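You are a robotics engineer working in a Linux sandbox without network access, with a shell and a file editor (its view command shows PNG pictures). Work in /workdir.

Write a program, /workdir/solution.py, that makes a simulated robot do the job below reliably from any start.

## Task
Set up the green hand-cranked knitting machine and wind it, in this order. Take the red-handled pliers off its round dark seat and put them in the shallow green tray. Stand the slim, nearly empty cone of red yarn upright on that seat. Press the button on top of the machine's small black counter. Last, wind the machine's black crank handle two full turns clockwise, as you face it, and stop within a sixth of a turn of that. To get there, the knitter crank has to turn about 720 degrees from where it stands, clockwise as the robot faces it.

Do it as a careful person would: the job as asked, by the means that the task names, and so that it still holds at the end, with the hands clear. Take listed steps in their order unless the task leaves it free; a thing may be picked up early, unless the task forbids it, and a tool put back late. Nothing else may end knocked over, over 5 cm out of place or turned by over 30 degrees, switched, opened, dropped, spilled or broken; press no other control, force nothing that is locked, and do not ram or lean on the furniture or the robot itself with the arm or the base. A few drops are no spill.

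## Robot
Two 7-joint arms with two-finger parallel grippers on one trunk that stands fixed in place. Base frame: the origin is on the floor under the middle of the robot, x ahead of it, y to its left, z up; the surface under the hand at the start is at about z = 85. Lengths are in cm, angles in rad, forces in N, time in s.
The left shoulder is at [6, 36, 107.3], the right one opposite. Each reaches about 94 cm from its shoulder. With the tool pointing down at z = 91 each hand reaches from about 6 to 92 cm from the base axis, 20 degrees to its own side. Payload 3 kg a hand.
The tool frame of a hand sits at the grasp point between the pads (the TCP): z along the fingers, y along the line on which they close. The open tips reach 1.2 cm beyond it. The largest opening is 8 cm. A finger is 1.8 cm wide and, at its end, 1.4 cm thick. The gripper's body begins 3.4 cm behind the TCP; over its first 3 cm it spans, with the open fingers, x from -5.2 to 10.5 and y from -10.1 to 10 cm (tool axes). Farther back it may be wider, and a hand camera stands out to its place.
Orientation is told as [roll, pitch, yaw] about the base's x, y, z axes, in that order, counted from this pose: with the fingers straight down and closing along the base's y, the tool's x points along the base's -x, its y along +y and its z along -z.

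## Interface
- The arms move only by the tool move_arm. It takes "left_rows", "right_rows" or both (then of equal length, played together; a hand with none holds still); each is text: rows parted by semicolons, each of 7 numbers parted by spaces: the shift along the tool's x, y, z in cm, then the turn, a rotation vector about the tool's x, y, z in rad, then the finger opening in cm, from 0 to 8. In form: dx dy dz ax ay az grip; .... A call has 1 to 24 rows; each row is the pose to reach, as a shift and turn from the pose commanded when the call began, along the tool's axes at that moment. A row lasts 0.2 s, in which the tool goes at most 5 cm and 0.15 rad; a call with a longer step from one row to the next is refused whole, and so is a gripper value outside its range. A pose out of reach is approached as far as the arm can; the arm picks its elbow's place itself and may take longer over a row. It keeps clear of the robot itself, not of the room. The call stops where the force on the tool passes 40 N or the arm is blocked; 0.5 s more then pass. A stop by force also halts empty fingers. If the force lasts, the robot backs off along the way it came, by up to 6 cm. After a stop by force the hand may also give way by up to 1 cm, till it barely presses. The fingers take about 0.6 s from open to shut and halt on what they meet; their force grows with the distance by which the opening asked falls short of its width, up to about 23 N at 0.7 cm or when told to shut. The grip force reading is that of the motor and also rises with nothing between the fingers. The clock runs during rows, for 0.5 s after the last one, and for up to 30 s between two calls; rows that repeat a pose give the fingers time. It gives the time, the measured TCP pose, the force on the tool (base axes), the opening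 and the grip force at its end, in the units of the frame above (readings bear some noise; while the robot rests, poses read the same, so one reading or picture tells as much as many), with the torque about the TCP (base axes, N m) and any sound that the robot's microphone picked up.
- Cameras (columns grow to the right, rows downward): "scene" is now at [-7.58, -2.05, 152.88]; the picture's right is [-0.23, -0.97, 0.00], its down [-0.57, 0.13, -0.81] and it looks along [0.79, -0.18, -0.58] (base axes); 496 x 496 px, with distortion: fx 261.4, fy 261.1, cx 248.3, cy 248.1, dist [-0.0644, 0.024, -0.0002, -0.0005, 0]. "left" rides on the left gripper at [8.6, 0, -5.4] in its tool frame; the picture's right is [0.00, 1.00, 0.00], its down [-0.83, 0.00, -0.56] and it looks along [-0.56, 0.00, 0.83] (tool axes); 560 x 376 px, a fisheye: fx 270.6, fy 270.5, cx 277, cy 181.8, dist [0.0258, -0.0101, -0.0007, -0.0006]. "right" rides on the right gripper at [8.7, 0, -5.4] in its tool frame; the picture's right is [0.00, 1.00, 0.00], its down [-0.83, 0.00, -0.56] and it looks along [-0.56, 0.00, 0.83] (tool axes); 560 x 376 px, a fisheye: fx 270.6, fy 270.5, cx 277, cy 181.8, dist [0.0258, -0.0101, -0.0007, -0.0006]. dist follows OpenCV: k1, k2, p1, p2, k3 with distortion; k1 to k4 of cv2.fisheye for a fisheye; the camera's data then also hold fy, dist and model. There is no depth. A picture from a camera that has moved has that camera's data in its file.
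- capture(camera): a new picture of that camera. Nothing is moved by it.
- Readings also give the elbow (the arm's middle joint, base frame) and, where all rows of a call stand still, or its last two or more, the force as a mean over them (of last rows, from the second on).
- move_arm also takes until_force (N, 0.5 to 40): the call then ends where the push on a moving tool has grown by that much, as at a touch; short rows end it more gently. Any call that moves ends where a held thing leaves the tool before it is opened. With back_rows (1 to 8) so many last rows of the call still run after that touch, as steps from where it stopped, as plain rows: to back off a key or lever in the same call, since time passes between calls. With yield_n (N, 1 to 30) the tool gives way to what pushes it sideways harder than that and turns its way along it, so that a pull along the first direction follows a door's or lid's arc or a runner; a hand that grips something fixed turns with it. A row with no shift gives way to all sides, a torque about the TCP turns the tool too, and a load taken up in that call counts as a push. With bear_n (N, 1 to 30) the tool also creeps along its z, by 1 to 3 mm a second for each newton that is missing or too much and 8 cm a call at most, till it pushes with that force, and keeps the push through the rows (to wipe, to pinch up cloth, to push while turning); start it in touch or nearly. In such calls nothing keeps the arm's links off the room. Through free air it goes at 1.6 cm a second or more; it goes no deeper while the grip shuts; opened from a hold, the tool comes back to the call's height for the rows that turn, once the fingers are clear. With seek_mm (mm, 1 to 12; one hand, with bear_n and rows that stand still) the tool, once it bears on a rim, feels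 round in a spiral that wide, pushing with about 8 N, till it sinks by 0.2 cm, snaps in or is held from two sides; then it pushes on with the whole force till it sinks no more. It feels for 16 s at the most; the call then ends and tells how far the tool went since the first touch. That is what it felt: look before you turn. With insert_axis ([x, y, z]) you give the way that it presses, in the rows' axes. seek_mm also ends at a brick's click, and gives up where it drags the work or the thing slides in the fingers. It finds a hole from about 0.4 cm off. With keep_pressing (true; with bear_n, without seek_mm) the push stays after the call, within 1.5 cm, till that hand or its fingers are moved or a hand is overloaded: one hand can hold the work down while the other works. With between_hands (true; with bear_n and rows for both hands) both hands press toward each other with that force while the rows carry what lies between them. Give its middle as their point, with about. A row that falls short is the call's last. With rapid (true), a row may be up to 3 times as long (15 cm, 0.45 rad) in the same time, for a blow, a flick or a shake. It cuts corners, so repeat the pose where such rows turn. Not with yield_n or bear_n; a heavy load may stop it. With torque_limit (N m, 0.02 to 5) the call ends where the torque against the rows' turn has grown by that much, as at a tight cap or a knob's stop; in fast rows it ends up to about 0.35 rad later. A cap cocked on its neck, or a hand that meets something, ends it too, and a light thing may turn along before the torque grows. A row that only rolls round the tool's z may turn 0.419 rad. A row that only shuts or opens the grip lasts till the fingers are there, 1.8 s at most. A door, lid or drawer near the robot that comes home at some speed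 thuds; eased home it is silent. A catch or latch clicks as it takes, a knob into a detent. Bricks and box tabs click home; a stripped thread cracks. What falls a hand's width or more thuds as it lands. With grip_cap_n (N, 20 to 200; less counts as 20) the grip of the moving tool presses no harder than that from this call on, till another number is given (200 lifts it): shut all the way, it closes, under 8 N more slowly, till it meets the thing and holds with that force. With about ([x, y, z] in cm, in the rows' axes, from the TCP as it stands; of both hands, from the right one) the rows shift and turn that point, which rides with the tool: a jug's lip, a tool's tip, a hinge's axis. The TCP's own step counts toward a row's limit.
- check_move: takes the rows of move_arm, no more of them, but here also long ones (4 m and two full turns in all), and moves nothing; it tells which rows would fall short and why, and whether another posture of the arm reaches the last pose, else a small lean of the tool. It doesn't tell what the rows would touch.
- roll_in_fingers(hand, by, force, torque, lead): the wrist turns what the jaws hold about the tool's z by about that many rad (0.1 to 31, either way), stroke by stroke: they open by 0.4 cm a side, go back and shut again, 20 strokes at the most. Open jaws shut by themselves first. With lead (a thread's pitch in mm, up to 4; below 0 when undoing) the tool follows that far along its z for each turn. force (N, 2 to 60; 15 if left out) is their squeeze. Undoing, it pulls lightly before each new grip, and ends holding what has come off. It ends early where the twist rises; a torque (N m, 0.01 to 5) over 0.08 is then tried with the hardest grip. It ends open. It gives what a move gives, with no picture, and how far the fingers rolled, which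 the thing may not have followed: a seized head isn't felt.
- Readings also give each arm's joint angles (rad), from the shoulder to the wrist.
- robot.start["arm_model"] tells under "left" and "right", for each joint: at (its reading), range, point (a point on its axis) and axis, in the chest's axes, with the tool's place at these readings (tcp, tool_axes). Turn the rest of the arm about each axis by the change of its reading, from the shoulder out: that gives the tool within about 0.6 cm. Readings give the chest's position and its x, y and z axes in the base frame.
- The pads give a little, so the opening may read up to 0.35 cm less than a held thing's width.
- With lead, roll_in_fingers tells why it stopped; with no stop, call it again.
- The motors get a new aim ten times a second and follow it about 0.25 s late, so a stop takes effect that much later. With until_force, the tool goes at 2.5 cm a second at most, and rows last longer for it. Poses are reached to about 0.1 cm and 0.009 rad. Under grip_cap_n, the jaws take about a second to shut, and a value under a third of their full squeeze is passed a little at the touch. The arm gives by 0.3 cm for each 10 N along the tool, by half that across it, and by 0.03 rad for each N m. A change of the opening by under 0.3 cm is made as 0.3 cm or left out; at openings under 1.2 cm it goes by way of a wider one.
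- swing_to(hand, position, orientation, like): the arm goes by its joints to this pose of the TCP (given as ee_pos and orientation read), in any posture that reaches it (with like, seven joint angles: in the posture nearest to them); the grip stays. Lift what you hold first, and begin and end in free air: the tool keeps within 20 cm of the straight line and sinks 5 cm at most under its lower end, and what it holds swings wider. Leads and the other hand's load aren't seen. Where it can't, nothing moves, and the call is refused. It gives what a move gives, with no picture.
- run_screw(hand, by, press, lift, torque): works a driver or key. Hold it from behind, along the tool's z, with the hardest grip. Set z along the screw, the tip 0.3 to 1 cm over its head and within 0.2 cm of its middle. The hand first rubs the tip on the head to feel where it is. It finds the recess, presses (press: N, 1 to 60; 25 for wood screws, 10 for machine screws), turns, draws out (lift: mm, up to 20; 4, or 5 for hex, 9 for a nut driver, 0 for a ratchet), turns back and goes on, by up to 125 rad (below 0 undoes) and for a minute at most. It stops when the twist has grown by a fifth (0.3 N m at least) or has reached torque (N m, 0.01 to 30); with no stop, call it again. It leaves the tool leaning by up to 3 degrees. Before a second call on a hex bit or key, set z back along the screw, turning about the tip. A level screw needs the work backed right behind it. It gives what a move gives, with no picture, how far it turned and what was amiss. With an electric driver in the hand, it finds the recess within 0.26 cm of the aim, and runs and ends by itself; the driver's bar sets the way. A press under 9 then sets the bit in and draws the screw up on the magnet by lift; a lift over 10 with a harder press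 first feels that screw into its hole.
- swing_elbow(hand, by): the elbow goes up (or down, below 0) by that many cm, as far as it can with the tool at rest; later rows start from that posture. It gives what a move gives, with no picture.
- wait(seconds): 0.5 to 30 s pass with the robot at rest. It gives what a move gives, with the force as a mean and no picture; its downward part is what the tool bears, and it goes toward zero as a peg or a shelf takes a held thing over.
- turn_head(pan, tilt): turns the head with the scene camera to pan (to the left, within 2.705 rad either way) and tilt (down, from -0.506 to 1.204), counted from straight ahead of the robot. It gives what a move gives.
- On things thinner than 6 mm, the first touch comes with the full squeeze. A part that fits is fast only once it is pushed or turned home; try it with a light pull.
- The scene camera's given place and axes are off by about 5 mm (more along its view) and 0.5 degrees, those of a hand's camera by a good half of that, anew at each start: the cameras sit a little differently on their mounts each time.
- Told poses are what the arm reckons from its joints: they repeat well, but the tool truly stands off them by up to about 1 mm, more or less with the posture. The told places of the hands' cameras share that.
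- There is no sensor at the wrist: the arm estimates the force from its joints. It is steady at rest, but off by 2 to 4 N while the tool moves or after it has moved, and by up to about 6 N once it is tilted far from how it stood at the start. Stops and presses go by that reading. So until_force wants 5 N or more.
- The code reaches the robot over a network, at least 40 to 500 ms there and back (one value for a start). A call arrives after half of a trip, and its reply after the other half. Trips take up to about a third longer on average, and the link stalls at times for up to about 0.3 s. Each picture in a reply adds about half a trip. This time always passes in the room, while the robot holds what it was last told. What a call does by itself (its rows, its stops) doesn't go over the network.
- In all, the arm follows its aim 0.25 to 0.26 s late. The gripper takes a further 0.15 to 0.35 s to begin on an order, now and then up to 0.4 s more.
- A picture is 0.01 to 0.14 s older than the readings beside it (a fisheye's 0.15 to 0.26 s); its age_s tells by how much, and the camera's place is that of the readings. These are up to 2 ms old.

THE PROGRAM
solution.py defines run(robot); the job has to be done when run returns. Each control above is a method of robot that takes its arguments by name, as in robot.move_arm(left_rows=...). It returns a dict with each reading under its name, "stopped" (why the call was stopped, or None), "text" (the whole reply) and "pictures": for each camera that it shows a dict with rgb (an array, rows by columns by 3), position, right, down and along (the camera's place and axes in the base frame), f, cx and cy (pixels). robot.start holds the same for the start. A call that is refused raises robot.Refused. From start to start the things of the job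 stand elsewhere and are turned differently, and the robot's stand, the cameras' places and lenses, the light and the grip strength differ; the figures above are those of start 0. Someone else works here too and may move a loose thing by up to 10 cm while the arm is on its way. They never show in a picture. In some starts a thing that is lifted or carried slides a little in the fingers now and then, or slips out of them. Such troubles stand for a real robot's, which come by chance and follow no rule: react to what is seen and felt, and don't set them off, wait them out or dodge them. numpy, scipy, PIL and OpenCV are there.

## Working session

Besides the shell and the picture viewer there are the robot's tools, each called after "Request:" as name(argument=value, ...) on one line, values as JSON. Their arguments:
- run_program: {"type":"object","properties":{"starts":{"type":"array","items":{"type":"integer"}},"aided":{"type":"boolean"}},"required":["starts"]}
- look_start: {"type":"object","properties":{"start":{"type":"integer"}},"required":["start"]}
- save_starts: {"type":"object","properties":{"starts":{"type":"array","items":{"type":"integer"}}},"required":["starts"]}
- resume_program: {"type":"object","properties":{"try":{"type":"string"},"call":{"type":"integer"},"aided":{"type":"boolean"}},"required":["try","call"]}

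Start 0 reads:
time: 0.0
left_ee_pos: [63.56, 16.96, 123.46]
left_orientation: [0.0, 0.0, 0.0]
left_wrist_force: [0.0, 0.0, 0.0]
left_torque: [0.0, 0.0, 0.0]
left_finger_gap: 8.0
left_finger_force: 0.0
left_joint angles: [0.241, 0.161, 0.089, 1.443, -0.014, 1.538, 0.328]
left_elbow: [18.6, 32.19, 137.18]
right_ee_pos: [46.16, -32.41, 127.21]
right_orientation: [-0.003, -0.002, 0.003]
right_wrist_force: [0.0, 0.0, 0.0]
right_torque: [0.0, 0.0, 0.0]
right_finger_gap: 8.0
right_finger_force: 0.1
right_joint angles: [-0.014, -0.468, 0.079, 2.026, 0.031, 1.58, 0.052]
right_elbow: [-0.89, -35.3, 139.2]
chest position: [-0.0, 0.01, 107.32]
chest axes: [[1.0, 0.0, 0.0], [0.0, 1.0, 0.0], [0.0, 0.0, 1.0]]
head pan, tilt: [-0.229, 0.621]
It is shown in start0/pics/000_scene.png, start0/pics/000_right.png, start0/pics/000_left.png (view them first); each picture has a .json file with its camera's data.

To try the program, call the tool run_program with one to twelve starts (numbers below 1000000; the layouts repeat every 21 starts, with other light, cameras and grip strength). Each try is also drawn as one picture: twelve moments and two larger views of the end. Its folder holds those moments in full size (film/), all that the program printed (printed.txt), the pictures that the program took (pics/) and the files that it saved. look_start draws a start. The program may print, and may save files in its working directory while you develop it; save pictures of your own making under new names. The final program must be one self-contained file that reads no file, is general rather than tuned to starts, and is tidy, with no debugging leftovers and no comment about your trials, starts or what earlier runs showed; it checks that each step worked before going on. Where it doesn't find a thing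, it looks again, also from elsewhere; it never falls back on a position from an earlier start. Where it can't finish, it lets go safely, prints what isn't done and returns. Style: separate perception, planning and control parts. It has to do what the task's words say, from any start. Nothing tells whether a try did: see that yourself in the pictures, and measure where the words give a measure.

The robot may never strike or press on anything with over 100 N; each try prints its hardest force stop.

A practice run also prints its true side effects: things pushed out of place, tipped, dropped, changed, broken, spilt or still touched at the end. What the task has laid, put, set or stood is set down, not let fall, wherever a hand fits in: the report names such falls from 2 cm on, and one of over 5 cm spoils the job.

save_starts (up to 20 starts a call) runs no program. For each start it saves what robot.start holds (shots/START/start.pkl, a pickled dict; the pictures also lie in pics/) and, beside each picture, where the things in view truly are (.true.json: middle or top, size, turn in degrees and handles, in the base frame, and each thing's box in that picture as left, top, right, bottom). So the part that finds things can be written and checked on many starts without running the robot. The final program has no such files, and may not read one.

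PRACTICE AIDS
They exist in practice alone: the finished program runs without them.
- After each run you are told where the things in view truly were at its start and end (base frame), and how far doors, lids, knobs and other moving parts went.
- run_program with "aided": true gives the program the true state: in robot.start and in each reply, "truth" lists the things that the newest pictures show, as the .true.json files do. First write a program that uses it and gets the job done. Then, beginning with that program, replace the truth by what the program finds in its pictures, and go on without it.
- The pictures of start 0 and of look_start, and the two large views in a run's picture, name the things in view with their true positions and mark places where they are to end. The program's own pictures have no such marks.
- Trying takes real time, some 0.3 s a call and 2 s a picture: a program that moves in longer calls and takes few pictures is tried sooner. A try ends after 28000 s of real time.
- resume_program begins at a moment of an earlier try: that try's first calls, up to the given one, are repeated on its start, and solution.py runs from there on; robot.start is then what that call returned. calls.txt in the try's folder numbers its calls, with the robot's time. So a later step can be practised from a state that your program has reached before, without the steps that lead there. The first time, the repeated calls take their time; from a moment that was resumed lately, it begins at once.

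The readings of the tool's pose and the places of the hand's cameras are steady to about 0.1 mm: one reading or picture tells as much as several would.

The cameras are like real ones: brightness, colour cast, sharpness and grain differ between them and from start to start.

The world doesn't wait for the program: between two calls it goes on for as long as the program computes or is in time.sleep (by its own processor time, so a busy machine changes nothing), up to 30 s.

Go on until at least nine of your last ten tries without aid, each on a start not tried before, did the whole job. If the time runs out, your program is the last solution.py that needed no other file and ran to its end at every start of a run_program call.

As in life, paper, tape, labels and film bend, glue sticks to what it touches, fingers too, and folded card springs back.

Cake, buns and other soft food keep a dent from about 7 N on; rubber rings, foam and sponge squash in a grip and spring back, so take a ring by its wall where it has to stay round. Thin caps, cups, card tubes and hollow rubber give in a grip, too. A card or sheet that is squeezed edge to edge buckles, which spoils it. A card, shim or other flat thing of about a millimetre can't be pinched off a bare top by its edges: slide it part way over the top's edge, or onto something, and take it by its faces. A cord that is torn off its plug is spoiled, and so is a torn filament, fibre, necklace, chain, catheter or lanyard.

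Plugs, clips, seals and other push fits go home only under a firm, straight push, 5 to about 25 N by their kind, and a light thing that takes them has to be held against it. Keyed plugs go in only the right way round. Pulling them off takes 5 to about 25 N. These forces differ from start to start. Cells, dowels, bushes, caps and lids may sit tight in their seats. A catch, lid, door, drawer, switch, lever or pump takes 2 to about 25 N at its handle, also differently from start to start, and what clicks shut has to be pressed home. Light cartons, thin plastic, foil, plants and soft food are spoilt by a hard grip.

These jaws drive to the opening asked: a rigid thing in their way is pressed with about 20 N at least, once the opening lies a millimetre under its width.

```bash
cd /workdir; ls -laR . | head -50; for f in start0/pics/*.json; do echo $f; cat $f; echo; done; nproc; free -g; python3 -c "import cv2, scipy, numpy; print(cv2.__version__, scipy.__version__, numpy.__version__)"
```

```text
.:
total 16
drwxr-xr-x  4 agent agent 4096 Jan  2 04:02 .
drwxr-xr-x 22 root  root  4096 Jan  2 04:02 ..
drwxr-xr-x  2 agent agent 4096 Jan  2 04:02 pics
drwxr-xr-x  3 agent agent 4096 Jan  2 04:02 start0

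./pics:
total 8
drwxr-xr-x 2 agent agent 4096 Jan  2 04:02 .
drwxr-xr-x 4 agent agent 4096 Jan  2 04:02 ..

./start0:
total 12
drwxr-xr-x 3 agent agent 4096 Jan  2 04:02 .
drwxr-xr-x 4 agent agent 4096 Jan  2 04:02 ..
drwxr-xr-x 2 agent agent 4096 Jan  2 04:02 pics

./start0/pics:
total 956
drwxr-xr-x 2 agent agent   4096 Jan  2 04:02 .
drwxr-xr-x 3 agent agent   4096 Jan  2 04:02 ..
-rw-r--r-- 1 agent agent    271 Jan  1  1970 000_left.json
-rw-r--r-- 1 agent agent 291454 Jan  1  1970 000_left.png
-rw-r--r-- 1 agent agent    274 Jan  1  1970 000_right.json
-rw-r--r-- 1 agent agent 321845 Jan  1  1970 000_right.png
-rw-r--r-- 1 agent agent    276 Jan  1  1970 000_scene.json
-rw-r--r-- 1 agent agent 339389 Jan  1  1970 000_scene.png
start0/pics/000_left.json
{"position": [54.96, 17.02, 128.93], "right": [-0.0004, 1.0, -0.0008], "down": [0.8265, 0.0008, 0.563], "along": [0.563, -0.0005, -0.8265], "f": 270.6, "cx": 277.0, "cy": 181.8, "fy": 270.5, "dist": [0.0258, -0.0101, -0.0007, -0.0006], "model": "fisheye", "age_s": 0.209}
start0/pics/000_right.json
{"position": [37.66, -32.39, 132.57], "right": [-0.0033, 1.0, -0.0035], "down": [0.8254, 0.0048, 0.5645], "along": [0.5646, -0.0011, -0.8254], "f": 270.6, "cx": 277.0, "cy": 181.8, "fy": 270.5, "dist": [0.0258, -0.0101, -0.0007, -0.0006], "model": "fisheye", "age_s": 0.169}
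start0/pics/000_scene.json
{"position": [-7.58, -2.05, 152.88], "right": [-0.2259, -0.9742, 0.0], "down": [-0.5677, 0.1316, -0.8126], "along": [0.7916, -0.1836, -0.5828], "f": 261.4, "cx": 248.3, "cy": 248.1, "fy": 261.1, "dist": [-0.0644, 0.024, -0.0002, -0.0005, 0], "model": "radial", "age_s": 0.044}
2
               total        used        free      shared  buff/cache   available
Mem:               3           0           3           0           0           3
Swap:              0           0           0
4.12.0 1.16.1 2.3.5
```

View /workdir/start0/pics/000_scene.png

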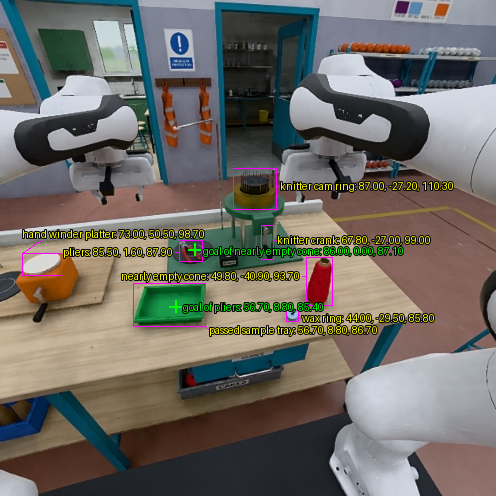

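View /workdir/start0/pics/000_right.png

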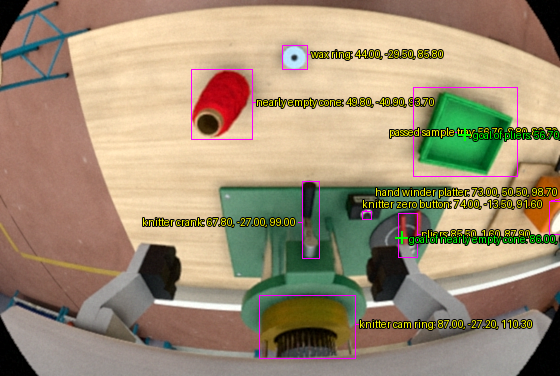

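View /workdir/start0/pics/000_left.png

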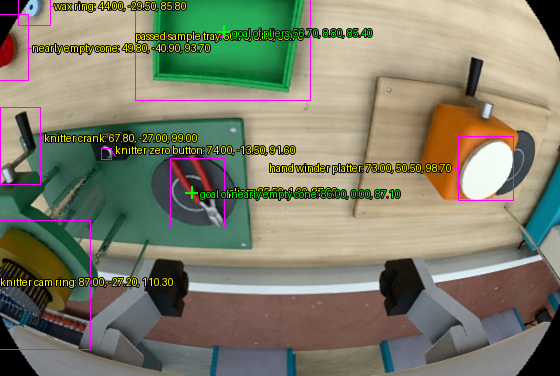

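Request:
save_starts(starts=[0,1,2,3,4,5,6,7,8,9,10,11,12,13,14,15,16,17,18,19])

```text
shots/0: start.pkl, pics/000_scene.true.json, pics/000_right.true.json, pics/000_left.true.json
shots/1: start.pkl, pics/000_scene.true.json, pics/000_right.true.json, pics/000_left.true.json
shots/2: start.pkl, pics/000_scene.true.json, pics/000_right.true.json, pics/000_left.true.json
shots/3: start.pkl, pics/000_scene.true.json, pics/000_right.true.json, pics/000_left.true.json
shots/4: start.pkl, pics/000_scene.true.json, pics/000_right.true.json, pics/000_left.true.json
shots/5: start.pkl, pics/000_scene.true.json, pics/000_right.true.json, pics/000_left.true.json
shots/6: start.pkl, pics/000_scene.true.json, pics/000_right.true.json, pics/000_left.true.json
shots/7: start.pkl, pics/000_scene.true.json, pics/000_right.true.json, pics/000_left.true.json
shots/8: start.pkl, pics/000_scene.true.json, pics/000_right.true.json, pics/000_left.true.json
shots/9: start.pkl, pics/000_scene.true.json, pics/000_right.true.json, pics/000_left.true.json
shots/10: start.pkl, pics/000_scene.true.json, pics/000_right.true.json, pics/000_left.true.json
shots/11: start.pkl, pics/000_scene.true.json, pics/000_right.true.json, pics/000_left.true.json
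shots/12: start.pkl, pics/000_scene.true.json, pics/000_right.true.json, pics/000_left.true.json
shots/13: start.pkl, pics/000_scene.true.json, pics/000_right.true.json, pics/000_left.true.json
shots/14: start.pkl, pics/000_scene.true.json, pics/000_right.true.json, pics/000_left.true.json
shots/15: start.pkl, pics/000_scene.true.json, pics/000_right.true.json, pics/000_left.true.json
shots/16: start.pkl, pics/000_scene.true.json, pics/000_right.true.json, pics/000_left.true.json
shots/17: start.pkl, pics/000_scene.true.json, pics/000_right.true.json, pics/000_left.true.json
shots/18: start.pkl, pics/000_scene.true.json, pics/000_right.true.json, pics/000_left.true.json
shots/19: start.pkl, pics/000_scene.true.json, pics/000_right.true.json, pics/000_left.true.json
```

```bash
cd /workdir; ls -R shots | head -40
```

```text
shots:
0
1
10
11
12
13
14
15
16
17
18
19
2
3
4
5
6
7
8
9

shots/0:
pics
start.pkl

shots/0/pics:
000_left.json
000_left.png
000_left.true.json
000_right.json
000_right.png
000_right.true.json
000_scene.json
000_scene.png
000_scene.true.json

shots/1:
pics
start.pkl
```

```bash
cd /workdir; cat shots/0/pics/000_scene.true.json; echo; cat shots/0/pics/000_right.true.json; echo; python3 -c "
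import pickle
d=pickle.load(open('shots/0/start.pkl','rb'))
for k,v in d.items():
    if k=='pictures':
        for c,p in v.items(): print(c,{a:(b if a!='rgb' else b.shape) for a,b in p.items()})
    else: print(k,':',v)
"
```

```text
{"time_s": 0.0, "things": [{"name": "pliers", "centre": [85.5, 1.6, 87.9], "size": [17.3, 4.0, 1.6], "yaw": 19.0, "tilt": 1, "foot_top_z": [86.9, 88.8], "handles": [[81.5, 1.0, 87.8]], "box": [179, 240, 202, 261]}, {"name": "passed sample tray", "top": [56.7, 8.8, 85.4], "size": [18.4, 12.4], "yaw": 82.0}, {"name": "nearly empty cone", "centre": [49.8, -40.9, 93.7], "size": [7.6, 7.6, 17.4], "yaw": 80.0, "tilt": 0, "foot_top_z": [85.0, 102.4], "box": [306, 257, 332, 305]}, {"name": "knitter supply seat", "top": [86.0, 0.0, 87.1], "size": [15.8, 15.8], "yaw": -90.0}, {"name": "knitter zero button", "centre": [74.0, -13.5, 91.6], "handles": [[74.0, -13.5, 92.1]], "moves": "slides", "axis": [0.0, 0.0, -1.0], "now": -0.0, "shut_open": [0.0, 0.4]}, {"name": "knitter crank", "centre": [67.8, -27.0, 99.0], "handles": [[65.3, -27.0, 96.5]], "moves": "turns", "axis": [1.0, 0.0, 0.0], "pivot": [71.8, -27.0, 103.5], "now": 0.0, "shut_open": [0.0, 360.0], "box": [261, 225, 273, 259]}, {"name": "passed sample tray", "centre": [56.7, 8.8, 86.7], "size": [21.6, 15.6, 3.5], "yaw": 82.0, "tilt": 0, "foot_top_z": [85.0, 88.5], "box": [133, 283, 205, 326]}, {"name": "wax ring", "centre": [44.0, -29.5, 85.8], "size": [3.9, 3.9, 1.6], "yaw": 90.0, "tilt": 0, "foot_top_z": [85.0, 86.6], "box": [286, 310, 298, 321]}, {"name": "hand winder platter", "centre": [73.0, 50.5, 98.7], "moves": "turns", "axis": [0.0, 0.0, 1.0], "pivot": [73.0, 50.5, 98.5], "now": 0.0, "shut_open": [0.0, 360.0], "box": [22, 253, 61, 275]}, {"name": "knitter cam ring", "centre": [87.0, -27.2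, 110.3], "moves": "turns", "axis": [0.0, 0.0, 1.0], "pivot": [87.0, -27.0, 110.0], "now": 0.0, "shut_open": [0.0, 360.0], "box": [233, 168, 276, 209]}]}
{"time_s": 0.0, "things": [{"name": "pliers", "centre": [85.5, 1.6, 87.9], "size": [17.3, 4.0, 1.6], "yaw": 19.0, "tilt": 1, "foot_top_z": [86.9, 88.8], "handles": [[81.5, 1.0, 87.8]], "box": [398, 213, 417, 257]}, {"name": "passed sample tray", "top": [56.7, 8.8, 85.4], "size": [18.4, 12.4], "yaw": 82.0}, {"name": "nearly empty cone", "centre": [49.8, -40.9, 93.7], "size": [7.6, 7.6, 17.4], "yaw": 80.0, "tilt": 0, "foot_top_z": [85.0, 102.4], "box": [191, 69, 252, 139]}, {"name": "knitter supply seat", "top": [86.0, 0.0, 87.1], "size": [15.8, 15.8], "yaw": -90.0}, {"name": "knitter zero button", "centre": [74.0, -13.5, 91.6], "handles": [[74.0, -13.5, 92.1]], "moves": "slides", "axis": [0.0, 0.0, -1.0], "now": -0.0, "shut_open": [0.0, 0.4], "box": [362, 211, 371, 219]}, {"name": "knitter crank", "centre": [67.8, -27.0, 99.0], "handles": [[65.3, -27.0, 96.5]], "moves": "turns", "axis": [1.0, 0.0, 0.0], "pivot": [71.8, -27.0, 103.5], "now": 0.0, "shut_open": [0.0, 360.0], "box": [302, 181, 319, 258]}, {"name": "passed sample tray", "centre": [56.7, 8.8, 86.7], "size": [21.6, 15.6, 3.5], "yaw": 82.0, "tilt": 0, "foot_top_z": [85.0, 88.5], "box": [413, 87, 517, 176]}, {"name": "wax ring", "centre": [44.0, -29.5, 85.8], "size": [3.9, 3.9, 1.6], "yaw": 90.0, "tilt": 0, "foot_top_z": [85.0, 86.6], "box": [282, 45, 307, 69]}, {"name": "hand winder platter", "centre": [73.0, 50.5, 98.7], "moves": "turns", "axis": [0.0, 0.0, 1.0], "pivot": [73.0, 50.5, 98.5], "now": 0.0, "shut_open": [0.0, 360.0], "box": [549, 201, 575, 234]}, {"name": "knitter cam ring", "centre": [87.0, -27.2, 110.3], "moves": "turns", "axis": [0.0, 0.0, 1.0],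 "pivot": [87.0, -27.0, 110.0], "now": 0.0, "shut_open": [0.0, 360.0], "box": [259, 295, 355, 358]}]}
stopped : None
text : time: 0.0
left_ee_pos: [63.56, 16.96, 123.46]
left_orientation: [0.0, 0.0, 0.0]
left_wrist_force: [0.0, 0.0, 0.0]
left_torque: [0.0, 0.0, 0.0]
left_finger_gap: 8.0
left_finger_force: 0.0
left_joint angles: [0.241, 0.161, 0.089, 1.443, -0.014, 1.538, 0.328]
left_elbow: [18.6, 32.19, 137.18]
right_ee_pos: [46.16, -32.41, 127.21]
right_orientation: [-0.003, -0.002, 0.003]
right_wrist_force: [0.0, 0.0, 0.0]
right_torque: [0.0, 0.0, 0.0]
right_finger_gap: 8.0
right_finger_force: 0.1
right_joint angles: [-0.014, -0.468, 0.079, 2.026, 0.031, 1.58, 0.052]
right_elbow: [-0.89, -35.3, 139.2]
chest position: [-0.0, 0.01, 107.32]
chest axes: [[1.0, 0.0, 0.0], [0.0, 1.0, 0.0], [0.0, 0.0, 1.0]]
head pan, tilt: [-0.229, 0.621]
time : 0.0
left_ee_pos : [63.56, 16.96, 123.46]
left_orientation : [0.0, 0.0, 0.0]
left_wrist_force : [0.0, 0.0, 0.0]
left_torque : [0.0, 0.0, 0.0]
left_finger_gap : 8.0
left_finger_force : 0.0
left_joint angles : [0.241, 0.161, 0.089, 1.443, -0.014, 1.538, 0.328]
left_elbow : [18.6, 32.19, 137.18]
right_ee_pos : [46.16, -32.41, 127.21]
right_orientation : [-0.003, -0.002, 0.003]
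right_wrist_force : [0.0, 0.0, 0.0]
right_torque : [0.0, 0.0, 0.0]
right_finger_gap : 8.0
right_finger_force : 0.1
right_joint angles : [-0.014, -0.468, 0.079, 2.026, 0.031, 1.58, 0.052]
right_elbow : [-0.89, -35.3, 139.2]
chest position : [-0.0, 0.01, 107.32]
chest axes : [[1.0, 0.0, 0.0], [0.0, 1.0, 0.0], [0.0, 0.0, 1.0]]
head pan, tilt : [-0.229, 0.621]
scene {'position': array([ -7.58,  -2.05, 152.88]), 'right': array([-0.2259, -0.9742,  0.    ]), 'down': array([-0.5677,  0.1316, -0.8126]), 'along': array([ 0.7916, -0.1836, -0.5828]), 'f': 261.4, 'cx': 248.3, 'cy': 248.1, 'fy': 261.1, 'dist': array([-0.0644,  0.024 , -0.0002, -0.0005,  0.    ]), 'model': 'radial', 'age_s': 0.044, 'rgb': (496, 496, 3)}
right {'position': array([ 37.66, -32.39, 132.57]), 'right': array([-0.0033,  1.    , -0.0035]), 'down': array([0.8254, 0.0048, 0.5645]), 'along': array([ 0.5646, -0.0011, -0.8254]), 'f': 270.6, 'cx': 277.0, 'cy': 181.8, 'fy': 270.5, 'dist': array([ 0.0258, -0.0101, -0.0007, -0.0006]), 'model': 'fisheye', 'age_s': 0.169, 'rgb': (376, 560, 3)}
left {'position': array([ 54.96,  17.02, 128.93]), 'right': array([-4.e-04,  1.e+00, -8.e-04]), 'down': array([8.265e-01, 8.000e-04, 5.630e-01]), 'along': array([ 5.630e-01, -5.000e-04, -8.265e-01]), 'f': 270.6, 'cx': 277.0, 'cy': 181.8, 'fy': 270.5, 'dist': array([ 0.0258, -0.0101, -0.0007, -0.0006]), 'model': 'fisheye', 'age_s': 0.209, 'rgb': (376, 560, 3)}
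arm_model : {'left': {'at': [0.24016, 0.16022, 0.08919, 1.44409, -0.01431, 1.53798, 0.32899], 'range': [[-2.86234, 2.86234], [-1.72788, 1.72788], [-2.86234, 2.86234], [0.10472, 3.03687], [-2.86234, 2.86234], [-0.57596, 3.12414], [-3.64774, 2.07694]], 'point': [[6.0, 36.0, 0.0], [6.0, 36.0, 0.0], [10.9, 34.8, 31.19], [18.6, 32.16, 29.88], [55.22, 19.79, 36.86], [55.22, 19.79, 36.86], [63.55, 16.95, 26.16]], 'axis': [[0.0, 0.0, -1.0], [0.2378, 0.9713, 0.0], [-0.155, 0.038, -0.9872], [0.3223, 0.9465, -0.0142], [-0.946, 0.3226, 0.0329], [0.3228, 0.9465, 0.0001], [0.0001, -0.0001, 1.0]], 'slides': [False, False, False, False, False, False, False], 'tcp': [63.55, 16.95, 16.16], 'tool_axes': [[-1.0, -0.0003, 0.0001], [-0.0003, 1.0, 0.0001], [-0.0001, 0.0001, -1.0]]}, 'right': {'at': [-0.01431, -0.4681, 0.07784, 2.02668, 0.03211, 1.58022, 0.05271], 'range': [[-2.86234, 2.86234], [-1.72788, 1.72788], [-2.86234, 2.86234], [0.10472, 3.03687], [-2.86234, 2.86234], [-0.57596, 3.12414], [-3.64774, 2.07694]], 'point': [[6.0, -36.0, 0.0], [6.0, -36.0, 0.0], [-8.26, -35.8, 28.2], [-0.91, -35.26, 31.91], [37.32, -32.84, 40.58], [37.32, -32.84, 40.58], [46.13, -32.38, 29.9]], 'axis': [[0.0, 0.0, 1.0], [0.0144, 0.9999, 0.0], [-0.4512, 0.0065, 0.8924], [-0.0551, 0.9979, -0.0351], [0.9984, 0.0556, 0.0111], [-0.0555, 0.9985, -0.003], [0.0019, -0.0029, -1.0]], 'slides': [False, False, False, False, False, False, False], 'tcp': [46.15, -32.41, 19.9], 'tool_axes': [[-1.0, -0.0028, -0.0019], [-0.0028, 1.0, -0.0029], [0.0019, -0.0029, -1.0]]}}
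```

Request:
save_starts(starts=[20])

```text
shots/20: start.pkl, pics/000_scene.true.json, pics/000_right.true.json, pics/000_left.true.json
```

```bash
cd /workdir; cat > tab.py <<'E'
import json,pickle,glob
for s in range(21):
    d=pickle.load(open(f'shots/{s}/start.pkl','rb'))
    T={}
    for c in ['scene','left','right']:
        for t in json.load(open(f'shots/{s}/pics/000_{c}.true.json'))['things']:
            T[(t['name'],'top' in t)]=t
    print('==',s,'L',d['left_ee_pos'],d['left_orientation'],'R',d['right_ee_pos'],d['right_orientation'],'chest',d['chest position'],'head',d['head pan, tilt'])
    for k,t in T.items():
        print('   ',k[0],{a:b for a,b in t.items() if a not in('name','box','moves','shut_open','tilt')})
E
python3 tab.py | cut -c1-210 | head -130
```

```text
== 0 L [63.56, 16.96, 123.46] [0.0, 0.0, 0.0] R [46.16, -32.41, 127.21] [-0.003, -0.002, 0.003] chest [-0.0, 0.01, 107.32] head [-0.229, 0.621]
    pliers {'centre': [85.5, 1.6, 87.9], 'size': [17.3, 4.0, 1.6], 'yaw': 19.0, 'foot_top_z': [86.9, 88.8], 'handles': [[81.5, 1.0, 87.8]]}
    passed sample tray {'top': [56.7, 8.8, 85.4], 'size': [18.4, 12.4], 'yaw': 82.0}
    nearly empty cone {'centre': [49.8, -40.9, 93.7], 'size': [7.6, 7.6, 17.4], 'yaw': 80.0, 'foot_top_z': [85.0, 102.4]}
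    knitter supply seat {'top': [86.0, 0.0, 87.1], 'size': [15.8, 15.8], 'yaw': -90.0}
    knitter zero button {'centre': [74.0, -13.5, 91.6], 'handles': [[74.0, -13.5, 92.1]], 'axis': [0.0, 0.0, -1.0], 'now': -0.0}
    knitter crank {'centre': [67.8, -27.0, 99.0], 'handles': [[65.3, -27.0, 96.5]], 'axis': [1.0, 0.0, 0.0], 'pivot': [71.8, -27.0, 103.5], 'now': 0.0}
    passed sample tray {'centre': [56.7, 8.8, 86.7], 'size': [21.6, 15.6, 3.5], 'yaw': 82.0, 'foot_top_z': [85.0, 88.5]}
    wax ring {'centre': [44.0, -29.5, 85.8], 'size': [3.9, 3.9, 1.6], 'yaw': 90.0, 'foot_top_z': [85.0, 86.6]}
    hand winder platter {'centre': [73.0, 50.5, 98.7], 'axis': [0.0, 0.0, 1.0], 'pivot': [73.0, 50.5, 98.5], 'now': 0.0}
    knitter cam ring {'centre': [87.0, -27.2, 110.3], 'axis': [0.0, 0.0, 1.0], 'pivot': [87.0, -27.0, 110.0], 'now': 0.0}
== 1 L [45.83, 24.83, 121.28] [0.0, 0.0, 0.0] R [62.91, -26.25, 119.84] [0.0, 0.002, 0.0] chest [0.01, 0.0, 107.31] head [0.129, 0.745]
    pliers {'centre': [92.3, 9.8, 87.9], 'size': [17.3, 4.0, 1.6], 'yaw': -138.0, 'foot_top_z': [86.9, 88.8], 'handles': [[95.9, 11.9, 87.8]]}
    passed sample tray {'top': [71.8, 32.0, 85.4], 'size': [18.4, 12.4], 'yaw': -88.0}
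    nearly empty cone {'centre': [58.5, -5.0, 93.7], 'size': [7.6, 7.6, 17.4], 'yaw': -87.0, 'foot_top_z': [85.0, 102.4]}
    knitter supply seat {'top': [91.0, 10.0, 87.1], 'size': [15.8, 15.8], 'yaw': -90.0}
    knitter zero button {'centre': [79.0, -3.5, 91.6], 'handles': [[79.0, -3.5, 92.1]], 'axis': [0.0, 0.0, -1.0], 'now': -0.0}
    knitter crank {'centre': [72.8, -17.0, 99.0], 'handles': [[70.3, -17.0, 96.5]], 'axis': [1.0, 0.0, 0.0], 'pivot': [76.8, -17.0, 103.5], 'now': 0.0}
    knitter cam ring {'centre': [92.0, -17.2, 110.3], 'axis': [0.0, 0.0, 1.0], 'pivot': [92.0, -17.0, 110.0], 'now': 0.0}
    wax ring {'centre': [49.0, 3.2, 85.8], 'size': [3.9, 3.9, 1.6], 'yaw': 90.0, 'foot_top_z': [85.0, 86.6]}
    passed sample tray {'centre': [71.8, 32.0, 86.7], 'size': [21.6, 15.6, 3.5], 'yaw': -88.0, 'foot_top_z': [85.0, 88.5]}
== 2 L [48.66, 42.89, 120.49] [0.0, 0.0, 0.0] R [48.36, -3.82, 127.05] [0.0, 0.0, 0.002] chest [0.01, 0.0, 107.29] head [0.459, 0.511]
    pliers {'centre': [84.8, 24.3, 87.9], 'size': [17.3, 4.0, 1.6], 'yaw': 117.0, 'foot_top_z': [86.9, 88.8], 'handles': [[86.0, 20.3, 87.8]]}
    passed sample tray {'top': [49.2, 65.3, 85.4], 'size': [18.4, 12.4], 'yaw': -10.0}
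    nearly empty cone {'centre': [60.4, 23.7, 93.7], 'size': [7.6, 7.6, 17.4], 'yaw': -39.0, 'foot_top_z': [85.0, 102.4]}
    knitter supply seat {'top': [86.0, 25.0, 87.1], 'size': [15.8, 15.8], 'yaw': -90.0}
    knitter zero button {'centre': [74.0, 11.5, 91.6], 'handles': [[74.0, 11.5, 92.1]], 'axis': [0.0, 0.0, -1.0], 'now': -0.0}
    knitter crank {'centre': [67.8, -2.0, 99.0], 'handles': [[65.3, -2.0, 96.5]], 'axis': [1.0, 0.0, 0.0], 'pivot': [71.8, -2.0, 103.5], 'now': 0.0}
    wax ring {'centre': [44.0, 22.8, 85.8], 'size': [3.9, 3.9, 1.6], 'yaw': 90.0, 'foot_top_z': [85.0, 86.6]}
    passed sample tray {'centre': [49.2, 65.3, 86.7], 'size': [21.6, 15.6, 3.5], 'yaw': -10.0, 'foot_top_z': [85.0, 88.5]}
    knitter cam ring {'centre': [87.0, -2.1, 110.3], 'axis': [0.0, 0.0, 1.0], 'pivot': [87.0, -2.0, 110.0], 'now': 0.0}
== 3 L [44.8, 36.36, 118.8] [0.0, 0.0, 0.002] R [58.5, -11.33, 119.56] [0.0, 0.0, 0.0] chest [0.01, -0.01, 107.31] head [0.209, 0.648]
    pliers {'centre': [96.8, 25.1, 87.9], 'size': [17.3, 4.0, 1.6], 'yaw': 90.0, 'foot_top_z': [86.9, 88.8], 'handles': [[96.0, 21.1, 87.8]]}
    passed sample tray {'top': [73.0, 48.8, 85.4], 'size': [18.4, 12.4], 'yaw': -179.0}
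    nearly empty cone {'centre': [63.8, 3.4, 93.7], 'size': [7.6, 7.6, 17.4], 'yaw': 28.0, 'foot_top_z': [85.0, 102.4]}
    knitter supply seat {'top': [96.0, 25.0, 87.1], 'size': [15.8, 15.8], 'yaw': -90.0}
    knitter zero button {'centre': [84.0, 11.5, 91.6], 'handles': [[84.0, 11.5, 92.1]], 'axis': [0.0, 0.0, -1.0], 'now': -0.0}
    knitter crank {'centre': [77.8, -2.0, 99.0], 'handles': [[75.3, -2.0, 96.5]], 'axis': [1.0, 0.0, 0.0], 'pivot': [81.8, -2.0, 103.5], 'now': 0.0}
    wax ring {'centre': [54.0, 3.5, 85.8], 'size': [3.9, 3.9, 1.6], 'yaw': 90.0, 'foot_top_z': [85.0, 86.6]}
    knitter cam ring {'centre': [97.0, -2.1, 110.3], 'axis': [0.0, 0.0, 1.0], 'pivot': [97.0, -2.0, 110.0], 'now': 0.0}
    passed sample tray {'centre': [73.0, 48.8, 86.7], 'size': [21.6, 15.6, 3.5], 'yaw': -179.0, 'foot_top_z': [85.0, 88.5]}
== 4 L [48.3, -5.0, 128.09] [0.0, 0.0, 0.003] R [43.26, -51.67, 123.55] [0.0, 0.0, 0.0] chest [0.02, 0.02, 107.3] head [-0.51, 0.826]
    pliers {'centre': [77.7, -13.9, 87.9], 'size': [17.3, 4.0, 1.6], 'yaw': 76.0, 'foot_top_z': [86.9, 88.8], 'handles': [[75.9, -17.6, 87.8]]}
    passed sample tray {'top': [34.5, -7.5, 85.4], 'size': [18.4, 12.4], 'yaw': 52.0}
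    nearly empty cone {'centre': [34.4, -47.6, 93.7], 'size': [7.6, 7.6, 17.4], 'yaw': 149.0, 'foot_top_z': [85.0, 102.4]}
    knitter supply seat {'top': [76.0, -15.0, 87.1], 'size': [15.8, 15.8], 'yaw': -90.0}
    knitter zero button {'centre': [64.0, -28.5, 91.6], 'handles': [[64.0, -28.5, 92.1]], 'axis': [0.0, 0.0, -1.0], 'now': -0.0}
    knitter crank {'centre': [57.8, -42.0, 99.0], 'handles': [[55.3, -42.0, 96.5]], 'axis': [1.0, 0.0, 0.0], 'pivot': [61.8, -42.0, 103.5], 'now': 0.0}
    knitter cam ring {'centre': [77.0, -42.1, 110.3], 'axis': [0.0, 0.0, 1.0], 'pivot': [77.0, -42.0, 110.0], 'now': 0.0}
    wax ring {'centre': [34.0, -36.3, 85.8], 'size': [3.9, 3.9, 1.6], 'yaw': 90.0, 'foot_top_z': [85.0, 86.6]}
    passed sample tray {'centre': [34.5, -7.5, 86.7], 'size': [21.6, 15.6, 3.5], 'yaw': 52.0, 'foot_top_z': [85.0, 88.5]}
== 5 L [49.49, 14.28, 120.17] [0.0, 0.0, 0.0] R [49.18, -35.12, 121.94] [0.0, 0.0, 0.0] chest [0.0, -0.0, 107.31] head [0.133, 0.714]
    pliers {'centre': [81.7, -5.3, 87.9], 'size': [17.3, 4.0, 1.6], 'yaw': -127.0, 'foot_top_z': [86.9, 88.8], 'handles': [[84.8, -2.5, 87.8]]}
    passed sample tray {'top': [43.6, 32.7, 85.4], 'size': [18.4, 12.4], 'yaw': 122.0}
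    nearly empty cone {'centre': [60.4, -5.2, 93.7], 'size': [7.6, 7.6, 17.4], 'yaw': 12.0, 'foot_top_z': [85.0, 102.4]}
    knitter supply seat {'top': [81.0, -5.0, 87.1], 'size': [15.8, 15.8], 'yaw': -90.0}
    knitter zero button {'centre': [69.0, -18.5, 91.6], 'handles': [[69.0, -18.5, 92.1]], 'axis': [0.0, 0.0, -1.0], 'now': -0.0}
    knitter crank {'centre': [62.8, -32.0, 99.0], 'handles': [[60.3, -32.0, 96.5]], 'axis': [1.0, 0.0, 0.0], 'pivot': [66.8, -32.0, 103.5], 'now': 0.0}
    knitter cam ring {'centre': [82.0, -32.1, 110.3], 'axis': [0.0, 0.0, 1.0], 'pivot': [82.0, -32.0, 110.0], 'now': 0.0}
    passed sample tray {'centre': [43.6, 32.7, 86.7], 'size': [21.6, 15.6, 3.5], 'yaw': 122.0, 'foot_top_z': [85.0, 88.5]}
    wax ring {'centre': [39.0, -5.1, 85.8], 'size': [3.9, 3.9, 1.6], 'yaw': 90.0, 'foot_top_z': [85.0, 86.6]}
    hand winder platter {'centre': [68.0, 45.5, 98.7], 'axis': [0.0, 0.0, 1.0], 'pivot': [68.0, 45.5, 98.5], 'now': 0.0}
    hand winder crank {'centre': [56.7, 45.5, 90.2], 'handles': [[54.3, 45.5, 88.5]], 'axis': [1.0, 0.0, 0.0], 'pivot': [60.8, 45.5, 93.5], 'now': 0.0}
== 6 L [46.41, 14.23, 126.08] [0.0, 0.002, 0.002] R [48.64, -32.98, 123.64] [0.0, -0.002, -0.002] chest [0.0, -0.01, 107.32] head [-0.047, 0.782]
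    pliers {'centre': [79.7, -1.1, 87.9], 'size': [17.3, 4.0, 1.6], 'yaw': 105.0, 'foot_top_z': [86.9, 88.8], 'handles': [[80.1, -5.2, 87.8]]}
    passed sample tray {'top': [46.3, 16.1, 85.4], 'size': [18.4, 12.4], 'yaw': 88.0}
    nearly empty cone {'centre': [60.8, -6.8, 93.7], 'size': [7.6, 7.6, 17.4], 'yaw': 94.0, 'foot_top_z': [85.0, 102.4]}
    knitter supply seat {'top': [81.0, 0.0, 87.1], 'size': [15.8, 15.8], 'yaw': -90.0}
    knitter zero button {'centre': [69.0, -13.5, 91.6], 'handles': [[69.0, -13.5, 92.1]], 'axis': [0.0, 0.0, -1.0], 'now': -0.0}
    knitter crank {'centre': [62.8, -27.0, 99.0], 'handles': [[60.3, -27.0, 96.5]], 'axis': [1.0, 0.0, 0.0], 'pivot': [66.8, -27.0, 103.5], 'now': 0.0}
    knitter cam ring {'centre': [82.0, -27.2, 110.3], 'axis': [0.0, 0.0, 1.0], 'pivot': [82.0, -27.0, 110.0], 'now': 0.0}
    passed sample tray {'centre': [46.3, 16.1, 86.7], 'size': [21.6, 15.6, 3.5], 'yaw': 88.0, 'foot_top_z': [85.0, 88.5]}
    wax ring {'centre': [39.0, -24.8, 85.8], 'size': [3.9, 3.9, 1.6], 'yaw': 90.0, 'foot_top_z': [85.0, 86.6]}
== 7 L [63.9, 4.83, 120.72] [0.0, 0.0, 0.0] R [38.17, -42.89, 125.86] [0.0, 0.0, 0.0] chest [-0.01, -0.0, 107.31] head [-0.264, 0.654]
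    pliers {'centre': [80.8, -20.7, 87.9], 'size': [17.3, 4.0, 1.6], 'yaw': -93.0, 'foot_top_z': [86.9, 88.8], 'handles': [[81.8, -16.7, 87.8]]}
    passed sample tray {'top': [45.4, 1.8, 85.4], 'size': [18.4, 12.4], 'yaw': 103.0}
    nearly empty cone {'centre': [56.2, -32.5, 93.7], 'size': [7.6, 7.6, 17.4], 'yaw': -92.0, 'foot_top_z': [85.0, 102.4]}
    knitter supply seat {'top': [81.0, -20.0, 87.1], 'size': [15.8, 15.8], 'yaw': -90.0}
    knitter zero button {'centre': [69.0, -33.5, 91.6], 'handles': [[69.0, -33.5, 92.1]], 'axis': [0.0, 0.0, -1.0], 'now': -0.0}
    knitter crank {'centre': [62.8, -47.0, 99.0], 'handles': [[60.3, -47.0, 96.5]], 'axis': [1.0, 0.0, 0.0], 'pivot': [66.8, -47.0, 103.5], 'now': 0.0}
    hand winder platter {'centre': [68.0, 30.5, 98.7], 'axis': [0.0, 0.0, 1.0], 'pivot': [68.0, 30.5, 98.5], 'now': 0.0}
    passed sample tray {'centre': [45.4, 1.8, 86.7], 'size': [21.6, 15.6, 3.5], 'yaw': 103.0, 'foot_top_z': [85.0, 88.5]}
    hand winder crank {'centre': [56.7, 30.5, 90.2], 'handles': [[54.3, 30.5, 88.5]], 'axis': [1.0, 0.0, 0.0], 'pivot': [60.8, 30.5, 93.5], 'now': 0.0}
    wax ring {'centre': [39.0, -33.7, 85.8], 'size': [3.9, 3.9, 1.6], 'yaw': 90.0, 'foot_top_z': [85.0, 86.6]}
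== 8 L [48.42, -3.08, 128.03] [0.0, 0.0, 0.0] R [35.25, -41.72, 117.69] [0.0, 0.002, 0.0] chest [0.02, -0.01, 107.3] head [-0.284, 0.852]
    pliers {'centre': [78.7, -20.3, 87.9], 'size': [17.3, 4.0, 1.6], 'yaw': -79.0, 'foot_top_z': [86.9, 88.8], 'handles': [[78.7, -16.2, 87.8]]}
    passed sample tray {'top': [43.7, 0.2, 85.4], 'size': [18.4, 12.4], 'yaw': -52.0}
    nearly empty cone {'centre': [50.3, -23.1, 93.7], 'size': [7.6, 7.6, 17.4], 'yaw': -64.0, 'foot_top_z': [85.0, 102.4]}
    knitter supply seat {'top': [81.0, -20.0, 87.1], 'size': [15.8, 15.8], 'yaw': -90.0}
    knitter zero button {'centre': [69.0, -33.5, 91.6], 'handles': [[69.0, -33.5, 92.1]], 'axis': [0.0, 0.0, -1.0], 'now': -0.0}
    knitter crank {'centre': [62.8, -47.0, 99.0], 'handles': [[60.3, -47.0, 96.5]], 'axis': [1.0, 0.0, 0.0], 'pivot': [66.8, -47.0, 103.5], 'now': 0.0}
    wax ring {'centre': [39.0, -32.8, 85.8], 'size': [3.9, 3.9, 1.6], 'yaw': 90.0, 'foot_top_z': [85.0, 86.6]}
    passed sample tray {'centre': [43.7, 0.2, 86.7], 'size': [21.6, 15.6, 3.5], 'yaw': -52.0, 'foot_top_z': [85.0, 88.5]}
== 9 L [55.88, 21.88, 119.0] [0.0, 0.0, 0.0] R [52.9, -27.12, 118.42] [0.0, 0.0, 0.0] chest [0.01, 0.0, 107.3] head [0.211, 0.77]
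    pliers {'centre': [78.1, 5.1, 87.9], 'size': [17.3, 4.0, 1.6], 'yaw': -109.0, 'foot_top_z': [86.9, 88.8], 'handles': [[80.2, 8.6, 87.8]]}
    passed sample tray {'top': [35.9, 31.2, 85.4], 'size': [18.4, 12.4], 'yaw': 49.0}
    nearly empty cone {'centre': [38.1, 4.9, 93.7], 'size': [7.6, 7.6, 17.4], 'yaw': 20.0, 'foot_top_z': [85.0, 102.4]}
    knitter supply seat {'top': [76.0, 5.0, 87.1], 'size': [15.8, 15.8], 'yaw': -90.0}
    knitter zero button {'centre': [64.0, -8.5, 91.6], 'handles': [[64.0, -8.5, 92.1]], 'axis': [0.0, 0.0, -1.0], 'now': -0.0}
    knitter crank {'centre': [57.8, -22.0, 99.0], 'handles': [[55.3, -22.0, 96.5]], 'axis': [1.0, 0.0, 0.0], 'pivot': [61.8, -22.0, 103.5], 'now': 0.0}
    knitter cam ring {'centre': [77.0, -22.2, 110.3], 'axis': [0.0, 0.0, 1.0], 'pivot': [77.0, -22.0, 110.0], 'now': 0.0}
    wax ring {'centre': [46.3, -12.0, 85.8], 'size': [3.9, 3.9, 1.6], 'yaw': 90.0, 'foot_top_z': [85.0, 86.6]}
    passed sample tray {'centre': [35.9, 31.2, 86.7], 'size': [21.6, 15.6, 3.5], 'yaw': 49.0, 'foot_top_z': [85.0, 88.5]}
    hand winder platter {'centre': [63.0, 55.5, 98.7], 'axis': [0.0, 0.0, 1.0], 'pivot': [63.0, 55.5, 98.5], 'now': 0.0}
    hand winder crank {'centre': [51.7, 55.5, 90.2], 'handles': [[49.3, 55.5, 88.5]], 'axis': [1.0, 0.0, 0.0], 'pivot': [55.8, 55.5, 93.5], 'now': 0.0}
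== 10 L [65.57, 19.57, 120.64] [0.005, 0.002, 0.0] R [60.36, -34.3, 124.03] [0.0, 0.0, 0.0] chest [0.02, 0.01, 107.29] head [0.157, 0.836]
    pliers {'centre': [81.8, 5.1, 87.9], 'size': [17.3, 4.0, 1.6], 'yaw': 90.0, 'foot_top_z': [86.9, 88.8], 'handles': [[81.0, 1.1, 87.8]]}
    passed sample tray {'top': [40.5, 21.8, 85.4], 'size': [18.4, 12.4], 'yaw': -104.0}
    nearly empty cone {'centre': [49.0, -10.8, 93.7], 'size': [7.6, 7.6, 17.4], 'yaw': -28.0, 'foot_top_z': [85.0, 102.4]}
    knitter supply seat {'top': [81.0, 5.0, 87.1], 'size': [15.8, 15.8], 'yaw': -90.0}
    knitter zero button {'centre': [69.0, -8.5, 91.6], 'handles': [[69.0, -8.5, 92.1]], 'axis': [0.0, 0.0, -1.0], 'now': -0.0}
    knitter crank {'centre': [62.8, -22.0, 99.0], 'handles': [[60.3, -22.0, 96.5]], 'axis': [1.0, 0.0, 0.0], 'pivot': [66.8, -22.0, 103.5], 'now': 0.0}
    knitter cam ring {'centre': [82.0, -22.2, 110.3], 'axis': [0.0, 0.0, 1.0], 'pivot': [82.0, -22.0, 110.0], 'now': 0.0}
    hand winder platter {'centre': [68.0, 55.5, 98.7], 'axis': [0.0, 0.0, 1.0], 'pivot': [68.0, 55.5, 98.5], 'now': 0.0}
    passed sample tray {'centre': [40.5, 21.8, 86.7], 'size': [21.6, 15.6, 3.5], 'yaw': -104.0, 'foot_top_z': [85.0, 88.5]}
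== 11 L [50.43, 39.25, 125.35] [0.0, 0.0, -0.002] R [59.75, -4.74, 121.57] [0.0, 0.0, 0.0] chest [0.0, -0.01, 107.3] head [0.22, 0.766]
    pliers {'centre': [86.8, 25.1, 87.9], 'size': [17.3, 4.0, 1.6], 'yaw': 90.0, 'foot_top_z': [86.9, 88.8], 'handles': [[86.0, 21.1, 87.8]]}
    passed sample tray {'top': [43.5, 45.3, 85.4], 'size': [18.4, 12.4], 'yaw': 1.0}
    nearly empty cone {'centre': [60.4, 31.7, 93.7], 'size': [7.6, 7.6, 17.4], 'yaw': 175.0, 'foot_top_z': [85.0, 102.4]}
    knitter supply seat {'top': [86.0, 25.0, 87.1], 'size': [15.8, 15.8], 'yaw': -90.0}
    knitter zero button {'centre': [74.0, 11.5, 91.6], 'handles': [[74.0, 11.5, 92.1]], 'axis': [0.0, 0.0, -1.0], 'now': -0.0}
    knitter crank {'centre': [67.8, -2.0, 99.0], 'handles': [[65.3, -2.0, 96.5]], 'axis': [1.0, 0.0, 0.0], 'pivot': [71.8, -2.0, 103.5], 'now': 0.0}
    knitter cam ring {'centre': [87.0, -2.2, 110.3], 'axis': [0.0, 0.0, 1.0], 'pivot': [87.0, -2.0, 110.0], 'now': 0.0}
    passed sample tray {'centre': [43.5, 45.3, 86.7], 'size': [21.6, 15.6, 3.5], 'yaw': 1.0, 'foot_top_z': [85.0, 88.5]}
    wax ring {'centre': [40.5, 8.0, 85.8], 'size': [3.9, 3.9, 1.6], 'yaw': 90.0, 'foot_top_z': [85.0, 86.6]}
== 12 L [57.32, 23.28, 118.64] [0.0, 0.0, 0.002] R [51.58, -26.82, 119.02] [0.0, 0.0, 0.002] chest [-0.02, -0.0, 107.29] head [0.202, 0.791]
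    pliers {'centre': [80.7, -0.1, 87.9], 'size': [17.3, 4.0, 1.6], 'yaw': 165.0, 'foot_top_z': [86.9, 88.8], 'handles': [[84.4, -1.9, 87.8]]}
    passed sample tray {'top': [41.0, 35.4, 85.4], 'size': [18.4, 12.4], 'yaw': 41.0}
    nearly empty cone {'centre': [57.3, -8.8, 93.7], 'size': [7.6, 7.6, 17.4], 'yaw': 146.0, 'foot_top_z': [85.0, 102.4]}
    knitter supply seat {'top': [81.0, 0.0, 87.1], 'size': [15.8, 15.8], 'yaw': -90.0}Exception ignored on flushing sys.stdout:
BrokenPipeError: [Errno 32] Broken pipe
```

```bash
cd /workdir; mkdir -p dev; cat > dev/mont.py <<'E'
import pickle,numpy as np,cv2
for cam in ['scene','left','right']:
  for g in range(3):
    ims=[]
    for s in range(g*9,g*9+9):
        if s>20: ims.append(np.zeros_like(ims[0])); continue
        d=pickle.load(open(f'shots/{s}/start.pkl','rb'))
        im=d['pictures'][cam]['rgb'][:,:,::-1].copy()
        cv2.putText(im,str(s),(5,25),0,1,(0,255,255),2)
        ims.append(im)
    cv2.imwrite(f'dev/m_{cam}_{g}.png',np.vstack([np.hstack(ims[i*3:i*3+3]) for i in range(3)]))
E
python3 dev/mont.py
```

```text
(no output)
```

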